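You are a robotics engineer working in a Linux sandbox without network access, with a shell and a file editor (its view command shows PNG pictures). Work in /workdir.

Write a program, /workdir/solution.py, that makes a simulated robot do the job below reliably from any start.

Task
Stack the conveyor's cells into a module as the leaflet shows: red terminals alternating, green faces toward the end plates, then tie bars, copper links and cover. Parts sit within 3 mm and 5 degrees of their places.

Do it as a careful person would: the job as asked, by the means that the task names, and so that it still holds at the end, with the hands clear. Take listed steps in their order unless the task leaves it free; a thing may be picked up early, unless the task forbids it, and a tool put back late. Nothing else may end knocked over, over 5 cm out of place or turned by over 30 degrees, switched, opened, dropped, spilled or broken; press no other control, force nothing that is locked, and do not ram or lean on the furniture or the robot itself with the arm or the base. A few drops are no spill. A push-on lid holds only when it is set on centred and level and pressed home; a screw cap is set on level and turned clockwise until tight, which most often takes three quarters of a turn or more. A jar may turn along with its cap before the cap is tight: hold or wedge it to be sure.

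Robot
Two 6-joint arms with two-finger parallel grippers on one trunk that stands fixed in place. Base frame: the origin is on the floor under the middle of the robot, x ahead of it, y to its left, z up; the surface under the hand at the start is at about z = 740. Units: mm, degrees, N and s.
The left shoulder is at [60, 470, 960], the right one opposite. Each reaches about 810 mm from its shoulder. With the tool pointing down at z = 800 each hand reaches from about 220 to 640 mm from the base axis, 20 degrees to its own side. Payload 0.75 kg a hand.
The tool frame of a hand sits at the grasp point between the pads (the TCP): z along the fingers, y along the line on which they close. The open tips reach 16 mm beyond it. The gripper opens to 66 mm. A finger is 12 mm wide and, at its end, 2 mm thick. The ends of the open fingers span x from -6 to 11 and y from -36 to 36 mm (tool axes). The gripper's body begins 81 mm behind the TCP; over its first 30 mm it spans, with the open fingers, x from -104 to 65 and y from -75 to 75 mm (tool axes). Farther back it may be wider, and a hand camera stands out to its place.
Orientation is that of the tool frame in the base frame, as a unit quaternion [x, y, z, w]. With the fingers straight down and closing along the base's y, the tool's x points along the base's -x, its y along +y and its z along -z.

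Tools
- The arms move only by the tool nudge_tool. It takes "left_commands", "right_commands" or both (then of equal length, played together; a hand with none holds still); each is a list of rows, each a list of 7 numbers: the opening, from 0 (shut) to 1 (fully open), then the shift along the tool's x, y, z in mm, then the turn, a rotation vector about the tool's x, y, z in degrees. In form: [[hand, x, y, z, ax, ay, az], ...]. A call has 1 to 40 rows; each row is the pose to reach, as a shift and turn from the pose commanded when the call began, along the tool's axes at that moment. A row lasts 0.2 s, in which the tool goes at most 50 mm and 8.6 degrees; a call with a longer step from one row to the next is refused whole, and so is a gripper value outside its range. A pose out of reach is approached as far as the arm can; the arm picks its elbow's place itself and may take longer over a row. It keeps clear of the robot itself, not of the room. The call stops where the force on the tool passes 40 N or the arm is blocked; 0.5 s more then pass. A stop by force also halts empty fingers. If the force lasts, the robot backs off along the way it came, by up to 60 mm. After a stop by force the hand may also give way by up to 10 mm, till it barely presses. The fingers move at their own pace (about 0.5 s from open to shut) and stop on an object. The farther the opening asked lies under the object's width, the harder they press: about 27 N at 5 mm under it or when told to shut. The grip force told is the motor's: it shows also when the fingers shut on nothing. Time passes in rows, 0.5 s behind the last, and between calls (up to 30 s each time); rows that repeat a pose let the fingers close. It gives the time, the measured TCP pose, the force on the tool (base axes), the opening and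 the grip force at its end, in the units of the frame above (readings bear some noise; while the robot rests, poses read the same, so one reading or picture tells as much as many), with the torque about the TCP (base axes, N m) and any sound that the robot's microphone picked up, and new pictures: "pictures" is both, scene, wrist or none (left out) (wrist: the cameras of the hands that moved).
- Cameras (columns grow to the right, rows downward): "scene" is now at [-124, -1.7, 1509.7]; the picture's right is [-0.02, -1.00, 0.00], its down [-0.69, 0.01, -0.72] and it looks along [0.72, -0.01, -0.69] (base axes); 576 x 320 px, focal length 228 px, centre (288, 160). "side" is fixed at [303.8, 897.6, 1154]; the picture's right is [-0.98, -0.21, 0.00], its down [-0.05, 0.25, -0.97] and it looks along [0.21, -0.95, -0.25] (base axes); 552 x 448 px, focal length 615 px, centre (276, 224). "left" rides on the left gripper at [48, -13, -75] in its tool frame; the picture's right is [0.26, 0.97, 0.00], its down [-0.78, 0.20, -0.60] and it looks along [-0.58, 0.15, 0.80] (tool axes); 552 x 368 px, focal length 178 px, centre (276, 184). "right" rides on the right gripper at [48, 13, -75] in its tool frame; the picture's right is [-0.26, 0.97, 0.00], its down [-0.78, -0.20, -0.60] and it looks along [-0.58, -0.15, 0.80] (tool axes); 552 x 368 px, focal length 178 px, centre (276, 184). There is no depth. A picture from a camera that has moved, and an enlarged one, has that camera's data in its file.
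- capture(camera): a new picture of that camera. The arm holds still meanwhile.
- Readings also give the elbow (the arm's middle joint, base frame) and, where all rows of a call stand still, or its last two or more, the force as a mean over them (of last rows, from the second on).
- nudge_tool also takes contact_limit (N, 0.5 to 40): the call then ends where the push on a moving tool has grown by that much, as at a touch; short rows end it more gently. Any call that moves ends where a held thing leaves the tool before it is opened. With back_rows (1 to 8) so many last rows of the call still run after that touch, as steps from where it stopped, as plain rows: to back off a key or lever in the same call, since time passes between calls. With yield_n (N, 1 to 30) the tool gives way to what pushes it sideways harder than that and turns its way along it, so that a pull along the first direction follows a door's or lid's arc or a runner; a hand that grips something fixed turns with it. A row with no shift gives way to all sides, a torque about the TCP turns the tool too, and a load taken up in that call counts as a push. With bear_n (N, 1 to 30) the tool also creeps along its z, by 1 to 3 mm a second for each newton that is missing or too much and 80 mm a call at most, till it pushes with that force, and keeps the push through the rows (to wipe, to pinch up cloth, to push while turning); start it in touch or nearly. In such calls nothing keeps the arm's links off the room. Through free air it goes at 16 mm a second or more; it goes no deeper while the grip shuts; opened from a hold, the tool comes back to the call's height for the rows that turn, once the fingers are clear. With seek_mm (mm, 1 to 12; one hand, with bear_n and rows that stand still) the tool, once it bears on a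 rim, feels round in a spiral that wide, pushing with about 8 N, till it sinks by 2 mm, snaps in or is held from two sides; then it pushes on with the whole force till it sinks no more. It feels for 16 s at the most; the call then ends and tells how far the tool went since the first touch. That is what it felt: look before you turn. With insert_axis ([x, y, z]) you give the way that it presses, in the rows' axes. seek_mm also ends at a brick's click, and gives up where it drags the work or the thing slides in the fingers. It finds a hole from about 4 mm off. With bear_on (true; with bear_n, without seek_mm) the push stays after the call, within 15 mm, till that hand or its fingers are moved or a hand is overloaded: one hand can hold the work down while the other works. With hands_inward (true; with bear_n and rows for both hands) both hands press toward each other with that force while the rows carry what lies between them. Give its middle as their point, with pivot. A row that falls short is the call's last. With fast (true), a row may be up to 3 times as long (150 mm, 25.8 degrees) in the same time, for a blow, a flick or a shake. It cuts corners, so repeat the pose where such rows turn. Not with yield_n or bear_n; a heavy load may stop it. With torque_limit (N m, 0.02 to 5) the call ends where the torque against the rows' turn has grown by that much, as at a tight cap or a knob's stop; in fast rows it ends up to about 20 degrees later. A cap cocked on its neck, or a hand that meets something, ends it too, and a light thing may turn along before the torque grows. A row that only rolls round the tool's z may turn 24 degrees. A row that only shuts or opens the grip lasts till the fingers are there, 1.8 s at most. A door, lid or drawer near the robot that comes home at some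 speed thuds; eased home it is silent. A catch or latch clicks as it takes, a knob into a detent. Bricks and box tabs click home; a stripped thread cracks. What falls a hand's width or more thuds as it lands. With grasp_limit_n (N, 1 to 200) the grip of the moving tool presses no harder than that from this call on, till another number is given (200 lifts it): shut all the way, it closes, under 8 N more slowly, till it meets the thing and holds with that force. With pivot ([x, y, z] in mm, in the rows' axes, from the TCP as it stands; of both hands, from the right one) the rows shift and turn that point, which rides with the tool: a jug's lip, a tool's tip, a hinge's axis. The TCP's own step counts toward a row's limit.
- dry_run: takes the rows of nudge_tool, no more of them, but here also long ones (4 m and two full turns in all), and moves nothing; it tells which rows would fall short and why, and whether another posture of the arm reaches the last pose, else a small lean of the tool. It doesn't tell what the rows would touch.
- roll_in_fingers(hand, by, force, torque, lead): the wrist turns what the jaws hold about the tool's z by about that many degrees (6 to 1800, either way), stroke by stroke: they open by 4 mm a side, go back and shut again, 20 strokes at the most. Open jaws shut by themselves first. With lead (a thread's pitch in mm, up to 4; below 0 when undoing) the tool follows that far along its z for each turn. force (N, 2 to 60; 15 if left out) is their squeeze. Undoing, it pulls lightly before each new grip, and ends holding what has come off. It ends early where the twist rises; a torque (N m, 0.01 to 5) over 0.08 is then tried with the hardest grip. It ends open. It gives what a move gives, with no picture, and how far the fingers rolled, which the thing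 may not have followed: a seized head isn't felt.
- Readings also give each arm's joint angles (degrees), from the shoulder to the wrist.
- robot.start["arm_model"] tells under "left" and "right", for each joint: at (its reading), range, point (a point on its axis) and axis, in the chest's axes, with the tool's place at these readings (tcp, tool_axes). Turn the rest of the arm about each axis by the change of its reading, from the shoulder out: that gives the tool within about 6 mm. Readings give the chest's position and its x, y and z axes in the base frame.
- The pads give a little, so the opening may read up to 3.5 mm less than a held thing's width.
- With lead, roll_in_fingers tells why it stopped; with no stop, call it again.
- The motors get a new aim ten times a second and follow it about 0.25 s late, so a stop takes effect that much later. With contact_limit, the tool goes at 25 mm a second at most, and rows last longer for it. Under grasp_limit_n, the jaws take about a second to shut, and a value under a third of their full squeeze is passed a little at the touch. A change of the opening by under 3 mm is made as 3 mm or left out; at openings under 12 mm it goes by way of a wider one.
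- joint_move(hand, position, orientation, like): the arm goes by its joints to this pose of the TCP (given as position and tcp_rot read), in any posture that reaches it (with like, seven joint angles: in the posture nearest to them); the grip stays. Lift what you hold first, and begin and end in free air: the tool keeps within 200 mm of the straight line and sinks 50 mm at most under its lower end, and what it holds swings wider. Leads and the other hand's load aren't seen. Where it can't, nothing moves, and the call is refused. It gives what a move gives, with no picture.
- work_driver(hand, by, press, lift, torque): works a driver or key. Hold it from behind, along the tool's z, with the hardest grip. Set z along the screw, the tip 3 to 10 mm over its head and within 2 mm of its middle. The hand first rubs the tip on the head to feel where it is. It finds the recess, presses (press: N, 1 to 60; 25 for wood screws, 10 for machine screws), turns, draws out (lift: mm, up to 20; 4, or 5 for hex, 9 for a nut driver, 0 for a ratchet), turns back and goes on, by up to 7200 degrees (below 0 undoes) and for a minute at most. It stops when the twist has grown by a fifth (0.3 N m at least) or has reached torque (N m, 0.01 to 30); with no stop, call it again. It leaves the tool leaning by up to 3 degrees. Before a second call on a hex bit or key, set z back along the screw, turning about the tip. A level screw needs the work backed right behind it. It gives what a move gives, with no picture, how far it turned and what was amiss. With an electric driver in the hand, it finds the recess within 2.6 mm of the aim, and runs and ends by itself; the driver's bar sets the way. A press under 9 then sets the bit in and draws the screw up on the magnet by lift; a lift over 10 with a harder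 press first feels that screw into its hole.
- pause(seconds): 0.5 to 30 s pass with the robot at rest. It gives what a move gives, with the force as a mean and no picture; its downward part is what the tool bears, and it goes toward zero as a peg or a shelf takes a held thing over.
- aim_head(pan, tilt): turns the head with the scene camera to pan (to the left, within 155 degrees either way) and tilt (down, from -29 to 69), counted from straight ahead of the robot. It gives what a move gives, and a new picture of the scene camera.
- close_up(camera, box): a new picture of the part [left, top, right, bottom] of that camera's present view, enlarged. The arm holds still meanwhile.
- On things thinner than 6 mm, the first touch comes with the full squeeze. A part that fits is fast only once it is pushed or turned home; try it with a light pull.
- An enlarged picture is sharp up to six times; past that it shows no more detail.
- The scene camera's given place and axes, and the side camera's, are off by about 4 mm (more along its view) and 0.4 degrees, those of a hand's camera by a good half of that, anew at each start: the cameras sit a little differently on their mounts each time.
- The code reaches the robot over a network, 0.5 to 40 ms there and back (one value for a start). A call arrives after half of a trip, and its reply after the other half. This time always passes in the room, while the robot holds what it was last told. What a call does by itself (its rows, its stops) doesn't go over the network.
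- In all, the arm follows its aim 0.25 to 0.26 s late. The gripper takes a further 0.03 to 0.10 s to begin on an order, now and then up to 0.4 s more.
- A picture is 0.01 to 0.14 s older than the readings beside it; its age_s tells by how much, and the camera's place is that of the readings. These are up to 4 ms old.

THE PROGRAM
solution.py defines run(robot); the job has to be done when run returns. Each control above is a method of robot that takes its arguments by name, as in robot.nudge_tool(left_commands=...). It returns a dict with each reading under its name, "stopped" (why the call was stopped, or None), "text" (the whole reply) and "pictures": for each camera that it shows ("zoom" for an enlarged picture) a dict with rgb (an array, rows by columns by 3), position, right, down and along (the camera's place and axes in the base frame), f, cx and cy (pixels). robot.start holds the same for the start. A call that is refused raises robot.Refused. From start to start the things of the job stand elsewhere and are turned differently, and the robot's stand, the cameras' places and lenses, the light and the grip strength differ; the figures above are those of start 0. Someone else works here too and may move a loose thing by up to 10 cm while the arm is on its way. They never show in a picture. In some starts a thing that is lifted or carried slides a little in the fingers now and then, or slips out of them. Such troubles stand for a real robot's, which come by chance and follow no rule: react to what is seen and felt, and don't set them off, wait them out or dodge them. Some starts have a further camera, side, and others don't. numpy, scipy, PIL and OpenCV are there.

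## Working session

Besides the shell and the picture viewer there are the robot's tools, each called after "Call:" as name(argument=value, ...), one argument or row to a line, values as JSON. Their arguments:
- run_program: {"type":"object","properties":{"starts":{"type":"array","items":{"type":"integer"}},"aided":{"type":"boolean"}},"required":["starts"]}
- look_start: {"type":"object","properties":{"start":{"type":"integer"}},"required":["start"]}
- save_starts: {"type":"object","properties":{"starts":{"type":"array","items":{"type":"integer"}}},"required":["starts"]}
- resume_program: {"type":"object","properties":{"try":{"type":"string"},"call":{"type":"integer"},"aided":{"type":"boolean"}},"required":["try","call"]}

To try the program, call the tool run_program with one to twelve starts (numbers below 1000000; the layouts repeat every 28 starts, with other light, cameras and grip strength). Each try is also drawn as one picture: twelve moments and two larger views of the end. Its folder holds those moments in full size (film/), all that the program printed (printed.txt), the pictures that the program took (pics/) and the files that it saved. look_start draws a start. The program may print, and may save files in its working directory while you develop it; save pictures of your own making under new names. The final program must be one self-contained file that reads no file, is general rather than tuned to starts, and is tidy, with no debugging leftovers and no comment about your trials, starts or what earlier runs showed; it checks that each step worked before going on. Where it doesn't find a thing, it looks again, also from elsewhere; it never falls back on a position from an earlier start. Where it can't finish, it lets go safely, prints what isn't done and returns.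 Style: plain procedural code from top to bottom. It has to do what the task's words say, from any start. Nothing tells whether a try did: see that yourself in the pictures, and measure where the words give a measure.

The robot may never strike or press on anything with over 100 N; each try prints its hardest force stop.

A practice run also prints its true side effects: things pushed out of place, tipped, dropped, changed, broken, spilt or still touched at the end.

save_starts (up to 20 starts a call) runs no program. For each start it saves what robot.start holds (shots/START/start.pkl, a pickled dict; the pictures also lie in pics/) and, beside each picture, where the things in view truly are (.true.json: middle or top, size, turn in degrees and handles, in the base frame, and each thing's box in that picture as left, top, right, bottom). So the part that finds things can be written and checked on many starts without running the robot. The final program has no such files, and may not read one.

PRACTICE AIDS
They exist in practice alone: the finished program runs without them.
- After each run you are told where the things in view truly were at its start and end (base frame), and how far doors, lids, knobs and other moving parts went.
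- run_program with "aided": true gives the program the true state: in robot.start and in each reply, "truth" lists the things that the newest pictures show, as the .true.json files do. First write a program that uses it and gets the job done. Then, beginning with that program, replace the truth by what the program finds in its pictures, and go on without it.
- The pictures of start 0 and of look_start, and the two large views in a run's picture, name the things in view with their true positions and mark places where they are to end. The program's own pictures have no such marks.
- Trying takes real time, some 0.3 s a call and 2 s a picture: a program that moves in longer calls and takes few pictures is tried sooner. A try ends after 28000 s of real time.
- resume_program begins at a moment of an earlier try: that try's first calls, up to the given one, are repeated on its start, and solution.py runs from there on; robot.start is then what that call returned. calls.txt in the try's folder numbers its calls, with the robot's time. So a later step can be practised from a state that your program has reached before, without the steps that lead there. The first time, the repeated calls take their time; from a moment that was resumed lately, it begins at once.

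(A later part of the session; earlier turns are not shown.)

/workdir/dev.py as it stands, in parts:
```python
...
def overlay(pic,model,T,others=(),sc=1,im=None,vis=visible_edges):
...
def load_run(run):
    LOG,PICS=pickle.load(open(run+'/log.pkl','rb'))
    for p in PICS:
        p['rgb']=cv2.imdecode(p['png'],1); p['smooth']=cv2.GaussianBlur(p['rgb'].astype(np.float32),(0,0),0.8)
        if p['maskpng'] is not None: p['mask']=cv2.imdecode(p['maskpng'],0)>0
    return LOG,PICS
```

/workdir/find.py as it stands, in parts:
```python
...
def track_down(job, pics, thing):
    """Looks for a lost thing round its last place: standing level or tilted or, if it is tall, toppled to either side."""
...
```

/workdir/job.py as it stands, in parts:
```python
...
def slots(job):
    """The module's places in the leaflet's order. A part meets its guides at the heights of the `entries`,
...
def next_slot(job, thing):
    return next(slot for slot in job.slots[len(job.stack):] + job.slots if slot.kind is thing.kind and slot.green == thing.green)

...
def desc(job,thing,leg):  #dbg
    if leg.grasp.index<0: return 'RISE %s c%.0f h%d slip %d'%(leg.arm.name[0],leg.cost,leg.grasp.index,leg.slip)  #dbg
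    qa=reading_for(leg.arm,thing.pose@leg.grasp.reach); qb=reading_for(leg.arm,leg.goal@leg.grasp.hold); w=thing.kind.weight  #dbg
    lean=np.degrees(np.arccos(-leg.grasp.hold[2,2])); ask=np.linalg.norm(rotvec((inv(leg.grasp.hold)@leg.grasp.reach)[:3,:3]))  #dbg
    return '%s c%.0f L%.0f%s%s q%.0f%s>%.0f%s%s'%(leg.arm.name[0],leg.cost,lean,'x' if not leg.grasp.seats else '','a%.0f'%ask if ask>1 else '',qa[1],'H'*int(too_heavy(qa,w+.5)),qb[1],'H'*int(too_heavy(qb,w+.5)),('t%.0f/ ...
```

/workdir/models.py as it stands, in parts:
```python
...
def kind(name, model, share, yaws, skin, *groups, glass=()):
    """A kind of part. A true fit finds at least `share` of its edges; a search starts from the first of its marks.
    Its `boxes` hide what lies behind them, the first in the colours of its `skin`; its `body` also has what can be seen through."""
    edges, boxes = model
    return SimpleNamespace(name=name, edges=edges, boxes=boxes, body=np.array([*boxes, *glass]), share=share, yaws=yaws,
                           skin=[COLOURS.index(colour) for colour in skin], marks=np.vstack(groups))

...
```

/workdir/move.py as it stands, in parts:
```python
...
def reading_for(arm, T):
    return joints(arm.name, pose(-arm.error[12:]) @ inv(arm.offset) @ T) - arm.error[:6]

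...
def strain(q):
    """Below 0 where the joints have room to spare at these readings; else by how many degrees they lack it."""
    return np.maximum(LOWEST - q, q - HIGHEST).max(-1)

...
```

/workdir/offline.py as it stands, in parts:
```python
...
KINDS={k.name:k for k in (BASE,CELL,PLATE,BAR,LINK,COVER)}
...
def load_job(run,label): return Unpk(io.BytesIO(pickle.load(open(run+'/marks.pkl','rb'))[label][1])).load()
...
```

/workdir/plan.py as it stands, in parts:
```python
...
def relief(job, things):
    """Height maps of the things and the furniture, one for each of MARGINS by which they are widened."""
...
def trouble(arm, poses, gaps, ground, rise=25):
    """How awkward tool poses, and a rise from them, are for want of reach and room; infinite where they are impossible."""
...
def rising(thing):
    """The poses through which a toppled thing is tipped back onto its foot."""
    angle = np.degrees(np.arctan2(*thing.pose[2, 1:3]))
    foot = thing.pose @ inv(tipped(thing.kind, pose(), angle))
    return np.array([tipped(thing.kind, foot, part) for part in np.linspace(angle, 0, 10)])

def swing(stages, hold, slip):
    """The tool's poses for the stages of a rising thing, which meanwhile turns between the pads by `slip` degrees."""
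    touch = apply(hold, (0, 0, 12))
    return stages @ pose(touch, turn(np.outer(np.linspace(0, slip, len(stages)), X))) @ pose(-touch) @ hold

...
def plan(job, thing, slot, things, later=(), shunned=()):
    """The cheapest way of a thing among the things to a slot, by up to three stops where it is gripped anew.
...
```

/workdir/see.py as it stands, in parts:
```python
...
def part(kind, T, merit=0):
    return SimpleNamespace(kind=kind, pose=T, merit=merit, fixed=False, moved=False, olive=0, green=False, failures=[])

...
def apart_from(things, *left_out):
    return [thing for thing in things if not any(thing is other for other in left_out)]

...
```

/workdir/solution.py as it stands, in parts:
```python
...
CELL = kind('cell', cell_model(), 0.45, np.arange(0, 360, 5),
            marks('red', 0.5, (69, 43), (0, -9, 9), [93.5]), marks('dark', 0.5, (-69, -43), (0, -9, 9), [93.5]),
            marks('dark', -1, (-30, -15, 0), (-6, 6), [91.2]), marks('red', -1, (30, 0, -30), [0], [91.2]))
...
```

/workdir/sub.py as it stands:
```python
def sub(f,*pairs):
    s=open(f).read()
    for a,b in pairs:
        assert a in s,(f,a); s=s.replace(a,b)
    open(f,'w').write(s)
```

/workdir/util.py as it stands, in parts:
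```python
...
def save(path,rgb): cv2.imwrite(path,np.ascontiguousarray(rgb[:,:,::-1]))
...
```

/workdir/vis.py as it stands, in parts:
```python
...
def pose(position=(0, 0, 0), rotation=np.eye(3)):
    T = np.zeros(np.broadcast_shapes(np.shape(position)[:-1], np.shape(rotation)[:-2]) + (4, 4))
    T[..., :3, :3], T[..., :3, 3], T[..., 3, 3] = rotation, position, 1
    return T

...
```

```bash
cd /workdir && cat harness.py build.py sim.py offline.py sm.sh && ls runs
```

```text
import sys, pickle, traceback, base64, zlib, io, time
np.set_printoptions(suppress=True, linewidth=200, precision=2)
KINDS = {k.name: k for k in (BASE, CELL, PLATE, BAR, LINK, COVER)}
LOG, PICS, MARKS, JOBS = [], [], {}, []
class Counted:
    def __init__(s, robot, calls): s.r, s.calls, s.Refused, s.start, s.time, s.wall, s.t0 = robot, calls, robot.Refused, robot.start, 0, {}, time.time()
    def __getattr__(s, name):
        def call(**kw):
            s.calls += 1
            t0 = time.time()
            reply = getattr(s.r, name)(**kw)
            s.wall[name] = s.wall.get(name, 0) + time.time() - t0
            s.time = reply.get('time_s', s.time)
            extra = [l for l in reply.get('text', '').splitlines() if not l.startswith(('time_s', 'left_', 'right_', 'chest', 'head pan', 'left joints', 'right joints', 'stops so'))]
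            if extra and 'time_s' in reply: print('   >>', s.calls, name, ' | '.join(extra)[:400])
            return reply
        return call
class Pk(pickle.Pickler):
    def persistent_id(s, o):
        if isinstance(o, Counted): return 'robot'
        if isinstance(o, SimpleNamespace) and KINDS.get(getattr(o, 'name', None)) is o: return o.name
        if isinstance(o, np.ndarray) and o.ndim == 3 and o.size > 50000: return 'none'
class Unpk(pickle.Unpickler):
    def persistent_load(s, i): return ROBOT if i == 'robot' else KINDS.get(i)
def mark(job, label):
    b = io.BytesIO(); Pk(b).dump(job)
    while label in MARKS: label += "'"
    MARKS[label] = (ROBOT.calls, b.getvalue()); JOBS[:] = [job]
    print('== %s call %d t %.0f wall %.0f cpu %.0f' % (label, ROBOT.calls, ROBOT.time, time.time() - ROBOT.t0, time.process_time()), {k: round(v) for k, v in ROBOT.wall.items()})
def keep(tag, pic, **more):
    PICS.append(dict(tag=tag, call=ROBOT.calls, **{k: v for k, v in pic.items() if k not in ('smooth', 'maps', 'rgb', 'mask')}, **more,
                     png=cv2.imencode('.jpg', pic['rgb'], [1, 95])[1], maskpng=cv2.imencode('.png', pic['mask'].astype(np.uint8))[1] if 'mask' in pic else None))
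real_run = run
def one_thread():
    import ctypes, os
    print('env', {k: v for k, v in os.environ.items() if 'THREAD' in k}, cv2.getNumThreads(), os.cpu_count())
        lib = ctypes.CDLL(path)
        for name in ('scipy_openblas_set_num_threads64_', 'scipy_openblas_set_num_threads'):
            if hasattr(lib, name): print(name, getattr(lib, name.replace('set', 'get'))()); getattr(lib, name)(1)
    cv2.setNumThreads(1)
def run(robot):
    global ROBOT
    ROBOT = Counted(robot, RESUME[0] if RESUME else 0)
    out, sys.stdout = sys.stdout, open('out.txt', 'w', buffering=1)
    try:
        try: one_thread()
        except Exception as e: print(e)
        if RESUME: go_on(Unpk(io.BytesIO(zlib.decompress(base64.b64decode(RESUME[1])))).load())
        else: real_run(ROBOT)
    except Exception:
        traceback.print_exc(file=sys.stdout); out.write('EXC ' + traceback.format_exc().splitlines()[-1][:150] + '\n')
    finally:
        if JOBS: mark(JOBS[0], 'end')
        sys.stdout.close(); sys.stdout = out
        pickle.dump(MARKS, open('marks.pkl', 'wb')); pickle.dump((LOG, PICS), open('log.pkl', 'wb'))
"""build.py [-final] [-resume runs/NNN_startS label] files...  -> solution.py"""
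import sys,re,pickle,base64,zlib
args=sys.argv[1:]; final='-final' in args; args=[a for a in args if a!='-final']; state=''
if '-resume' in args:
    i=args.index('-resume'); run,label=args[i+1:i+3]; del args[i:i+3]
    marks=pickle.load(open(run+'/marks.pkl','rb')); calls,blob=marks[label]
    state='RESUME=(%d,%r)\n'%(calls,base64.b64encode(zlib.compress(blob))); print('resume at call',calls)
out=[]
for f in args:
    lines=[l for l in open(f) if not re.match(r'from (vis|arm|models|body|see|move|plan|task|hand|find|job) import',l)]
    out.append(''.join(l for l in lines if not(final and '#dbg' in l)))
if not final: out.append((state or 'RESUME=None\n')+open('harness.py').read())
open('solution.py','w').write('\n'.join(out))
"""kinematic simulation of go_on on surveyed states: sim.py start[:seed]..."""
import sys, os, contextlib, traceback
from offline import *
import job as J, find as F, hand as H, plan as PL, move as M
from a12b import torque
MODS=(J,F,H,PL,M)
def patch(name,f):
    for m in MODS:
        if hasattr(m,name): setattr(m,name,f)
def state(s,rng):
    for pre,label in (('027','seen'),('025','seen'),('022','end'),('024','s0')):
        if os.path.exists('runs/%s_start%s'%(pre,s)):
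            job=load_job('runs/%s_start%s'%(pre,s),label); break
    for t in job.things:
        t.failures=[]; t.moved=False; t.green=bool(t.green)
        if t.kind is CELL: t.pose[2,3]=BELT
    job.robot=SimpleNamespace(Refused=KeyboardInterrupt); job.lost=[]; job.searched=True; job.greens=2; job.slots=slots(job); job.stack=[]
    job.conveyor=job.furniture[0][1][0]; job.furniture.append((pose(),np.array([ROBOT_DECK])))
    cells=loose(job,CELL); row = [cell.pose[1, 3] for cell in cells]
    lanes = [cell.pose @ pose((x, 0, 0), turn(yaw * Z)) for cell in cells for x in range(-75, 76, 25) for yaw in (0, 180)]
    job.lanes = np.array([lane for lane in lanes if min(row) - 5 < lane[1, 3] < max(row) + 5])
    if pre=='022': job.table[0,0]=-193
    for a in job.arms:
        a.error=rng.normal(size=15)*np.r_[.7,.6,.6,1.6,1,1.6,0,0,0,0,0,0,4,4,2]; a.true=SAG+PLAY*rng.normal(size=6)*0.4; a.limit=rng.uniform(11.4,12.2)
        a.offset=pose(); a.q=reading_for(a,park_pose(a)); a.parked=True; a.held=None; a.gap=66; a.bias=SAG.copy(); a.adrift=False
    job.floor=None; job.rng=rng; job.calls=0; job.rows=0; job.worst=99; job.reply={'left_force':0,'right_force':0,'left_finger_force':0,'right_finger_force':0}
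    return job
def note(job,reply=None):
    for arm in job.arms:
        if arm.held: arm.held.pose=tool(arm)@arm.grip
def send(job,arm,commands):
    commands=np.array(commands); noise=job.rng.normal(size=6)*JITTER*0.8; job.calls+=1+len(commands)//40; job.rows+=len(commands); path=[]
    sag=centres(SimpleNamespace(**{**vars(arm),'bias':arm.true}),commands)-commands
    for c,s in zip(commands,sag):
        q=np.clip(arm.q,c-s+noise-PLAY,c-s+noise+PLAY)
        if q[1]<arm.q[1] and torque(q*[1,0,1,1,1,1]+[0,arm.q[1],0,0,0,0],load(arm))>arm.limit: q[1]=arm.q[1]
        if arm.held and job.floor is not None:
            below=job.floor-(tool(arm,q)@arm.grip)[2,3]
            if below>0: q[1]+=below/slopes(arm)[2,1]
        arm.q=q; path.append(q)
    if strain(np.array(path)).max()>6: print('STRAIN',np.array(path)[strain(np.array(path)).argmax()].round())
    if len(commands)>12 and job.floor is None:
        height=relief(job,apart_from(job.things,arm.held))[0]; T=tool(arm,np.array(path))
        room=headroom(height,T,np.vstack([HAND_POINTS,finger_points(arm.gap)[::2]]))
        if arm.held: room=np.minimum(room,headroom(height,T,apply(arm.grip,shell(arm.held.kind.body,20))))
        if room[3:-4].min()<0: print('HIT',room.round().tolist())
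    note(job)
def jump(job,arm,q): arm.q=q.copy(); arm.adrift=False; return True
def set_gap(job,arm,gap): arm.opening=gap/66; arm.gap=gap if gap else job.width; job.calls+=1
def sight(job,arm,thing): arm.gap=arm.opening*66; thing.pose=moved(thing.pose,job.rng.normal(size=6)*(1.2,1.2,0.3,0,0,0.3)); return True
def sight_held(job,arm,pic):
    if job.rng.random()<0.05: arm.grip=inv(tool(arm))@lifted(arm.held.pose,-4); note(job)
    return True
real=dict(take=H.take,lower=H.lower,insert=H.insert)
def take(job,arm,thing,grasp): job.width=grasp.width; job.floor=None; arm.gap=grasp.gap; real['take'](job,arm,thing,grasp)
def lower(job,arm,goal):
    job.floor=goal[2,3]
    try: return real['lower'](job,arm,goal)
    finally: job.floor=None
def sight_module(job,arm,mates,points): job.floor=job.seat
def insert(job,arm,slot,seat):
    job.seat=seat[2,3]
    try: real['insert'](job,arm,slot,seat)
    finally: job.floor=None
def search(job):
    job.searched=True
    for t in job.lost: t.pose=upright(t.pose,level_under(job,t.pose))
    job.things+=job.lost; job.lost=[]
for n,f in dict(note=note,send=send,jump=jump,set_gap=set_gap,sight=sight,sight_held=sight_held,take=take,lower=lower,insert=insert,sight_module=sight_module,
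                search=search,inspect=lambda *a:True,wrist_picture=lambda *a:None).items(): patch(n,f)
J.LAST=20
if __name__=='__main__':
  for arg in sys.argv[1:]:
    s,seed=(arg+':0').split(':')[:2]; job=state(s,np.random.default_rng(int(seed)*100+int(s)))
    t0=time.time(); buf=io.StringIO(); LOG.clear()
    with contextlib.redirect_stdout(buf):
        try: J.go_on(job)
        except Exception: traceback.print_exc(file=buf); print('EXC')
    open('tmp/sim%s.txt'%arg,'w').write(buf.getvalue()); out=[]; n_=0
    for l in buf.getvalue().splitlines():
        if l.startswith('PLAN'):
            n_+=1; w=l.split(); n='C' if 'cell' in l else 'P' if 'plate' in l else 'B' if 'bar' in l else 'K' if 'link' in l else 'V'; last=n+':'+' '.join(w[1:5])
            if int(w[2][1:])>19: out.append(last)
        elif l.startswith(('NO','Not','EXC','carry:','set_down:','park:','give_up','lower:','HIT','STRAIN')): out.append('<%s> %s'%(last,l[:50]))
    print('**',arg,'%.0fs'%(time.time()-t0),len(job.stack),'legs',n_,'calls',job.calls,' | '.join(out)[:900],flush=True)
"""offline helpers: job from a run's mark"""
import builtins, pickle, io, time
builtins.LOG=[]; builtins.keep=lambda *a,**k:None; builtins.mark=lambda *a:None
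from job import *
from dev import load_run, overlay, save, mont
np.set_printoptions(suppress=True,linewidth=200,precision=2)
KINDS={k.name:k for k in (BASE,CELL,PLATE,BAR,LINK,COVER)}
class Unpk(pickle.Unpickler):
    def persistent_load(s,i): return KINDS.get(i)
def load_job(run,label): return Unpk(io.BytesIO(pickle.load(open(run+'/marks.pkl','rb'))[label][1])).load()
def show(run,calls,cols=3,sc=0.75,over=True,kinds=None):
    LOG,P=load_run(run); ims=[]
    for p in P:
        if p['call'] in calls:
            im=p['rgb'].copy(); th=[(KINDS[n],T) for n,T in p['things']]
            if over:
                for k,T in th:
                    if kinds is None or k.name in kinds: im=overlay(p,k,T,[(U,j.boxes) for j,U in th if U is not T],im=im)
            ims.append((im,'%s %d'%(p['tag'],p['call'])))
    save('tmp/m.png',mont([i[0] for i in ims],cols,[i[1] for i in ims],sc))
def calls(run): return [(p['tag'][0],p['call']) for p in pickle.load(open(run+'/log.pkl','rb'))[1]]
#!/bin/sh
# sm.sh run start : condensed log
grep -E '^==|PLAN|RESULT|STOP|>>|LOST|FOUND|FAILED|not seen|Error|Not done|carry:|TUCK|NO PLAN|^[a-z_]+: ' runs/$1_start$2/out.txt | sed -E 's/ \{.*//; s/ wall.*//; s/  +/ /g; s/travel (left|right).*TUCK/TUCK/' | cut -c1-110 | awk '/^==/{printf "\n%s %s:", $2, $4; next} /^PLAN/{sub(/PLAN/,""); sub(/ (cell|end plate|tie bar|copper link|cover) \[.*/,""); printf "%s;", $0; next} /RESULT/{sub(/.*RESULT [a-z ]*/,""); printf " R %s;", $0; next} />>/{n++; if(n<4||!/out of reach/) printf "\n   %s\n", $0; next} {printf " {%s}", $0}' | cut -c1-${3:-700}
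echo
003_start0
004_start0
005_start0
005_start1
005_start10
005_start11
005_start2
005_start3
005_start4
005_start5
005_start6
005_start7
005_start8
005_start9
006_start7
007_start0
008_start0
009_start0
009_start16
009_start2
009_start3
010_start0
010_start2
011_start0
012_start0
013_start0
014_start0
015_start0
016_start0
016_start12
016_start13
016_start26
017_start0
017_start3
018_start0
018_start3
019_start3
020_start3
021_start3
022_start1
022_start12
022_start13
022_start15
022_start19
022_start2
022_start21
022_start24
022_start26
022_start4
022_start6
022_start7
023_start0
023_start3
023_start4
023_start5
024_start0
024_start3
024_start4
024_start5
025_start10
025_start11
025_start14
025_start16
025_start17
025_start18
025_start20
025_start22
025_start23
025_start25
025_start8
025_start9
026_start15
026_start6
026_start8
026_start9
027_start11
027_start12
027_start4
027_start5
028_start0
029_start11
029_start13
029_start4
029_start5
030_start32
030_start39
030_start6
030_start7
031_start12
031_start2
031_start20
031_start22
```

```bash
cd /workdir && python3 - <<'E'
from sub import sub
sub('sim.py',("job.lost=[]; job.searched=True;","job.lost=[]; job.misses=[]; job.searched=True;"),("t.failures=[]; t.moved=False;","t.failures=[]; t.merit=1; t.moved=False;"),
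 ("inspect=lambda *a:True","inspect=lambda *a:True"))
E
(python3 sim.py 4 11 > tmp/s1.txt 2>&1 &) ; python3 sim.py 13 7; sleep 5; cat tmp/s1.txt; cat a30.py; cat vis.py | sed -n 1,244p | grep -n "^def "
```

```text
** 13 19s 20 legs 26 calls 506 P:r c28 L52xa10 q57H>63H(132,-521,0)
** 7 17s 20 legs 29 calls 601 P:l c23 L45a20 q47H>51H(-152,-103,0)
** 4 22s 20 legs 26 calls 510 P:l c36 L60xa10 q51H>56H(-133,-41,0)
** 11 19s 20 legs 31 calls 610 P:r c26 L45x q46H>27(-177,-471,0)
"""near fits of lost things: true and false merits"""
from offline import *
import sys
def best(job,pics,kind,G,others):
    out=[]
    for angle in (0,90,-90) if kind in (CELL,PLATE) else (0,):
        g=tipped(kind,G,angle); m,T=max(trace(pics,kind,g,others),key=lambda r:r[0]); out.append((m,angle,T,g))
    return out
if sys.argv[1]=='true':
  for run,label,groups in (('runs/029_start13','s4',((237,238,239),(241,),(243,),(247,),(261,),(263,))),('runs/030_start39','p',((119,120,121),(123,),(125,),(129,),(145,)))):
    job=load_job(run,label); LOG,P=load_run(run); thing=job.lost[0]
    for cs in groups:
        pics=[p for p in P if p['call'] in cs]; others=[(T,KINDS[n].boxes) for n,T in pics[0]['things']]; t=time.time()
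        print(cs,[(a,round(m,2),difference(T,g)[[0,1,2]].round().tolist()) for m,a,T,g in best(job,pics,thing.kind,upright(thing.pose,level_under(job,thing.pose)),others)],round(time.time()-t,1))
else:
  rng=np.random.default_rng(0); res={}
  for run in ('runs/029_start13','runs/031_start2'):
    job=load_job(run,'s0'); LOG,P=load_run(run)
    S=[p for p in P if p['tag']=='scene'][1:4]; S=[{**p,'things':[(t.kind.name,t.pose) for t in job.things]} for p in S]
    W=[p for p in P if p['tag']!='scene' and p['f']<230 and not p['held']]
    for n in range(110):
        kind=(CELL,PLATE,BAR,LINK,COVER)[n%5]
        pics=[S[rng.integers(3)]] if n%10<5 else [W[rng.integers(len(W))]]
        pt=on_level(pics[0],rng.uniform(.2,.7,2)*pics[0]['rgb'].shape[1::-1],760)
        if not(200<pt[0]<750 and abs(pt[1])<750): continue
        G=pose(pt,turn(rng.uniform(0,360)*Z)); G=upright(G,level_under(job,G)); th=[(KINDS[k],T) for k,T in pics[0]['things']]
        for m,a,T,g in best(job,pics,kind,G,[(T,k.boxes) for k,T in th]):
            if not any(k is kind and same(kind,U,T) for k,U in th): res.setdefault((kind.name,a!=0),[]).append((round(m,2),run[5:],pics[0]['call'],T[:3,3].round().tolist()))
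  for k,v in res.items(): print(k,len(v),sorted(v)[::-1][:3])
12:def turn(vector):
16:def rotvec(matrix):
19:def pose(position=(0, 0, 0), rotation=np.eye(3)):
24:def lifted(T, rise):
27:def inv(T):
30:def apply(T, points):
33:def moved(T, step):
37:def difference(A, B):
41:def lever(arm):
47:def unit(v):
51:def project(pic, points):
55:def rays(pic, pixels):
59:def on_level(pic, pixels, z):
63:def as_picture(p):
72:def line(a, b, out, normal1, normal2, colour, spacing, weight=1.0, margin=1.0):
80:def box(lo, hi, colour, spacing, bevel=0.0, weight=1.0, foot=False):
95:def patch(corners, normal, colour, spacing, weight=1.0):
103:def rectangle(x0, x1, y0, y1, z, colour, spacing, weight=1.0):
106:def ring(centre, radius, colour, count=16, weight=1.0, normal=Z, across=X):
111:def hole(centre, radius, depth, colour, count=16, weight=1.0):
121:def rod(base, radius, height, colour, spacing, axis=Z, across=X, weight=1.0, sides=12):
130:def placed(edges, T):
136:def hidden(eye, points, solids):
148:def visible_edges(pic, edges, T, solids):
169:def edge_strength(pic, uv, normal, colour, reach):
183:def find_edges(pics, edges, T, solids, reach):
191:def peaks(strength):
198:def settle(J, weight, height, place, step, pull, precision, widths):
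211:def fit(pics, model, guess, spread, others=()):
243:def spread(shift, tilt, yaw=None):
```

```bash
cd /workdir && cat > a30.py <<'E'
"""track_down on recorded losses, and the rise plan"""
from offline import *
import copy
for run,label,groups in (('runs/029_start13','s4',((237,238,239),(241,),(243,),(247,),(261,),(263,))),('runs/030_start39','p',((119,120,121),(123,),(125,),(129,),(145,)))):
    LOG_,P=load_run(run)
    for cs in groups:
        job=load_job(run,label); job.misses=[]; thing=job.lost[0]; job.slots=slots(job)
        pics=[p for p in P if p['call'] in cs]
        job.things=[job.base]+[part(KINDS[n],T) for n,T in pics[0]['things'][1:]]
        t=time.time(); print(run,cs,thing.kind.name,thing.merit,thing.pose[:3,3])
        track_down(job,pics,thing); print('   %.1fs'%(time.time()-t))
        if not job.lost:
            for a in job.arms: a.held=None
            t=time.time(); leg=plan(job,thing,next_slot(job,thing),job.things); print('   plan %.1fs'%(time.time()-t), leg.cost<np.inf and desc(job,thing,leg))
E
python3 a30.py
```

```text
runs/029_start13 (237, 238, 239) cell 0.5840760755541357 [381.83 253.3  927.99]
  trace 0.3 0.23
  trace 5 0.69
FOUND cell [380.79 260.92 803.8 ] 93 [  -1.04    7.63 -124.19  -95.3    -9.91   -2.25]
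   6.3s
   plan 0.3s False
runs/029_start13 (241,) cell 0.5840760755541357 [381.83 253.3  927.99]
  trace 0.3 0.11
  trace 5 0.23
   1.5s
runs/029_start13 (243,) cell 0.5840760755541357 [381.83 253.3  927.99]
  trace 0.3 0.11
  trace 5 0.67
FOUND cell [379.9  259.55 803.83] 89 [  -1.93    6.25 -124.16  -91.56  -10.23    1.02]
   2.8s
   plan 0.3s False
runs/029_start13 (247,) cell 0.5840760755541357 [381.83 253.3  927.99]
  trace 0.3 -0.0
  trace 5 0.0
   0.7s
runs/029_start13 (261,) cell 0.5840760755541357 [381.83 253.3  927.99]
  trace 0.3 0.36
  trace 5 0.66
FOUND cell [379.53 258.85 805.47] 90 [  -2.3     5.55 -122.53  -92.54  -10.02    0.98]
   3.2s
   plan 0.3s False
runs/029_start13 (263,) cell 0.5840760755541357 [381.83 253.3  927.99]
  trace 0.3 0.27
  trace 5 0.62
FOUND cell [378.88 262.39 801.18] 89 [  -2.95    9.09 -126.82  -91.34   -9.13    1.76]
   2.1s
   plan 0.3s False
runs/030_start39 (119, 120, 121) end plate 0.828251199322718 [ 445.53 -160.89  913.23]
  trace 0.3 0.91
FOUND end plate [ 434.28 -145.89  764.31] 0 [ -11.24   14.99 -148.92   -0.17    0.44    0.27]
   2.3s
   plan 0.1s r c4 L8 q29>43
runs/030_start39 (123,) end plate 0.828251199322718 [ 445.53 -160.89  913.23]
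  trace 0.3 0.0
  trace 5 0.0
   1.0s
runs/030_start39 (125,) end plate 0.828251199322718 [ 445.53 -160.89  913.23]
  trace 0.3 0.92
FOUND end plate [ 434.93 -146.9   764.44] 0 [ -10.59   13.98 -148.79   -0.17    0.44    0.24]
   0.9s
   plan 0.1s r c4 L8 q29>43
runs/030_start39 (129,) end plate 0.828251199322718 [ 445.53 -160.89  913.23]
  trace 0.3 0.52
  trace 5 0.39
   2.7s
runs/030_start39 (145,) end plate 0.828251199322718 [ 445.53 -160.89  913.23]
  trace 0.3 0.83
FOUND end plate [ 435.84 -146.22  764.04] 0 [  -9.68   14.66 -149.19   -0.17    0.44    0.05]
   0.8s
   plan 0.1s r c4 L8 q30>43
```

```bash
cd /workdir && cat > a31.py <<'E'
"""rise plan feasibility"""
from offline import *
run,label,cs='runs/029_start13','s4',(237,238,239)
LOG_,P=load_run(run)
job=load_job(run,label); job.misses=[]; thing=job.lost[0]; job.slots=slots(job)
pics=[p for p in P if p['call'] in cs]
job.things=[job.base]+[part(KINDS[n],T) for n,T in pics[0]['things'][1:]]
track_down(job,pics,thing)
print(thing.pose); print([t.pose[:3,3].round().tolist() for t in job.things if t.kind is CELL])
ground = relief(job, apart_from(job.things, thing)); stages=rising(thing); print(stages[-1])
for arm in job.arms:
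  for way in thing.kind.hinges:
    row=[]
    for slip in range(-60,61,30):
        poses=swing(stages,way.hold,slip); q=reading_for(arm,poses)
        ok=strain(q).max()<0 and np.abs(np.diff(q,axis=0)).max()<40 and poses[-1,2,2]<-.25
        row.append(''.join('x' if c==np.inf else '.' for c in trouble(arm,poses,np.full(len(poses),way.gap),ground)) if ok else '-')
    if any(r!='-' for r in row): print(arm.name,way.index,(stages[0]@way.hold)[:3,3].round(),(stages[0]@way.hold)[:3,2].round(2),row)
p=pics[0]; th=[(t.kind,t.pose) for t in job.things]
save('tmp/m.png',overlay(p,CELL,thing.pose,[(U,j.boxes) for j,U in th if U is not thing.pose],im=p['rgb'].copy()))
E
python3 a31.py
```

```text
  trace 0.3 0.23
  trace 5 0.69
FOUND cell [380.79 260.92 803.8 ] 93 [  -1.04    7.63 -124.19  -95.3    -9.91   -2.25]
[[  0.99   0.03  -0.11 380.79]
 [  0.11  -0.05   0.99 260.92]
 [  0.03  -1.    -0.05 803.8 ]
 [  0.     0.     0.     1.  ]]
[[402.0, 436.0, 790.0], [330.0, 435.0, 790.0], [546.0, 271.0, 790.0], [456.0, -102.0, 764.0], [545.0, 437.0, 790.0], [455.0, -129.0, 764.0], [474.0, 437.0, 790.0], [381.0, 261.0, 804.0]]
[[  0.99  -0.11  -0.03 382.66]
 [  0.11   0.99  -0.   247.1 ]
 [  0.03   0.     1.   790.57]
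 [  0.     0.     0.     1.  ]]
left -1 [314. 361. 808.] [ 0.06 -0.3  -0.95] ['xxxx......', 'xxx.......', '-', '-', '-']
left -2 [313. 363. 808.] [ 0.07 -0.43 -0.9 ] ['xxxx......', 'xxxx......', '-', '-', '-']
left -3 [313. 364. 807.] [ 0.08 -0.54 -0.84] ['xxxx......', 'xxxx......', 'xxx.......', '-', '-']
left -4 [313. 365. 806.] [ 0.09 -0.64 -0.76] ['xxxx......', 'xxxx......', 'xxxx......', '-', '-']
left -5 [313. 366. 805.] [ 0.1  -0.74 -0.67] ['xxxxx.....', 'xxxx......', 'xxxx......', '-', '-']
left -6 [313. 367. 804.] [ 0.1  -0.82 -0.57] ['xxxxxx....', 'xxxx......', 'xxxx......', '-', '-']
left -7 [313. 367. 802.] [ 0.11 -0.88 -0.45] ['xxxxxxx...', 'xxxxx.....', 'xxxx......', 'xxxx......', '-']
left -8 [313. 368. 801.] [ 0.11 -0.94 -0.33] ['xxxxxxxx..', 'xxxxxx....', 'xxxx......', 'xxxx......', '-']
left -9 [313. 367. 799.] [ 0.11 -0.97 -0.21] ['xxxxxxxxxx', 'xxxxxx....', 'xxxxx.....', 'xxxx......', '-']
left -10 [313. 367. 798.] [ 0.11 -0.99 -0.08] ['xxxxxxxxxx', 'xxxxxxx...', 'xxxxx.....', 'xxxxx.....', '-']
left -11 [313. 366. 796.] [ 0.11 -0.99  0.05] ['xxxxxxxxxx', 'xxxxxxxx..', 'xxxxxx....', 'xxxxx.....', 'xxxx......']
left -12 [313. 367. 795.] [ 0.1  -0.98  0.18] ['xxxxxxxxxx', 'xxxxxxxxx.', 'xxxxxx....', 'xxxxx.....', 'xxxxx.....']
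left -22 [314. 361. 808.] [ 0.06 -0.3  -0.95] ['xxxx......', 'xxx.......', '-', '-', '-']
left -23 [313. 363. 808.] [ 0.07 -0.43 -0.9 ] ['xxxx......', 'xxxx......', '-', '-', '-']
left -24 [313. 364. 807.] [ 0.08 -0.54 -0.84] ['xxxx......', 'xxxx......', 'xxx.......', '-', '-']
left -25 [313. 365. 806.] [ 0.09 -0.64 -0.76] ['xxxx......', 'xxxx......', 'xxxx......', '-', '-']
left -26 [313. 366. 805.] [ 0.1  -0.74 -0.67] ['xxxxx.....', 'xxxx......', 'xxxx......', '-', '-']
left -43 [425. 373. 811.] [ 0.06 -0.3  -0.95] ['xxxx......', 'xxxx......', '-', '-', '-']
left -44 [425. 375. 811.] [ 0.07 -0.43 -0.9 ] ['xxxx......', 'xxxx......', '-', '-', '-']
left -45 [425. 376. 810.] [ 0.08 -0.54 -0.84] ['xxxx......', 'xxxx......', '-', '-', '-']
left -46 [424. 377. 809.] [ 0.09 -0.64 -0.76] ['xxxxx.....', 'xxxx......', 'xxxx......', '-', '-']
left -47 [424. 378. 808.] [ 0.1  -0.74 -0.67] ['xxxxx.....', 'xxxx......', 'xxxx......', '-', '-']
left -48 [424. 379. 807.] [ 0.1  -0.82 -0.57] ['xxxxxx....', 'xxxxx.....', 'xxxx......', '-', '-']
left -49 [424. 379. 805.] [ 0.11 -0.88 -0.45] ['xxxxxxx...', 'xxxxx.....', 'xxxx......', '-', '-']
left -50 [424. 380. 804.] [ 0.11 -0.94 -0.33] ['xxxxxxxx..', 'xxxxxx....', 'xxxxx.....', 'xxxx......', '-']
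left -51 [424. 379. 803.] [ 0.11 -0.97 -0.21] ['xxxxxxxxxx', 'xxxxxx....', 'xxxxx.....', 'xxxx......', '-']
left -52 [425. 379. 801.] [ 0.11 -0.99 -0.08] ['xxxxxxxxxx', 'xxxxxxx...', 'xxxxx.....', 'xxxxx.....', '-']
left -53 [425. 378. 800.] [ 0.11 -0.99  0.05] ['xxxxxxxxxx', 'xxxxxxxx..', 'xxxxxx....', 'xxxxx.....', '-']
left -54 [425. 379. 798.] [ 0.1  -0.98  0.18] ['xxxxxxxxxx', 'xxxxxxxxx.', 'xxxxxx....', 'xxxxx.....', 'xxxxx.....']
left -64 [425. 373. 811.] [ 0.06 -0.3  -0.95] ['xxxx......', 'xxxx......', '-', '-', '-']
left -65 [425. 375. 811.] [ 0.07 -0.43 -0.9 ] ['xxxx......', 'xxxx......', '-', '-', '-']
left -66 [425. 376. 810.] [ 0.08 -0.54 -0.84] ['xxxx......', 'xxxx......', '-', '-', '-']
left -67 [424. 377. 809.] [ 0.09 -0.64 -0.76] ['xxxxx.....', 'xxxx......', 'xxxx......', '-', '-']
left -68 [424. 378. 808.] [ 0.1  -0.74 -0.67] ['xxxxx.....', 'xxxx......', 'xxxx......', '-', '-']
left -69 [424. 379. 807.] [ 0.1  -0.82 -0.57] ['xxxxx.....', 'xxxxx.....', 'xxxx......', '-', '-']
left -70 [424. 379. 805.] [ 0.11 -0.88 -0.45] ['xxxxx.....', 'xxxxx.....', 'xxxx......', '-', '-']
left -71 [424. 380. 804.] [ 0.11 -0.94 -0.33] ['xxxxxx....', 'xxxxx.....', 'xxxxx.....', 'xxxx......', '-']
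left -72 [424. 379. 803.] [ 0.11 -0.97 -0.21] ['xxxxxxxx..', 'xxxxx.....', 'xxxxx.....', 'xxxx......', '-']
```

View /workdir/tmp/m.png

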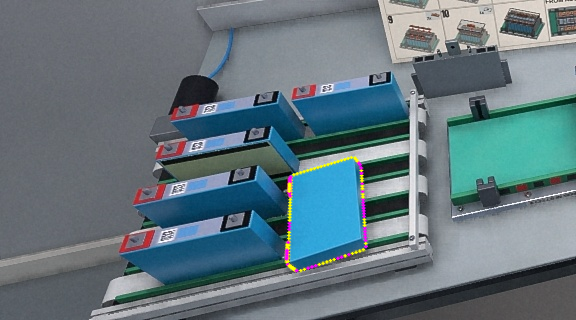

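```bash
cd /workdir && mkdir -p bak9 && cp vis.py models.py arm.py see.py move.py plan.py hand.py find.py job.py bak9/ && ./mk && python3 lint.py | tail -3
```

```text
unused []
unused local persistent_id {'s'}
unused local persistent_load {'s'}
```

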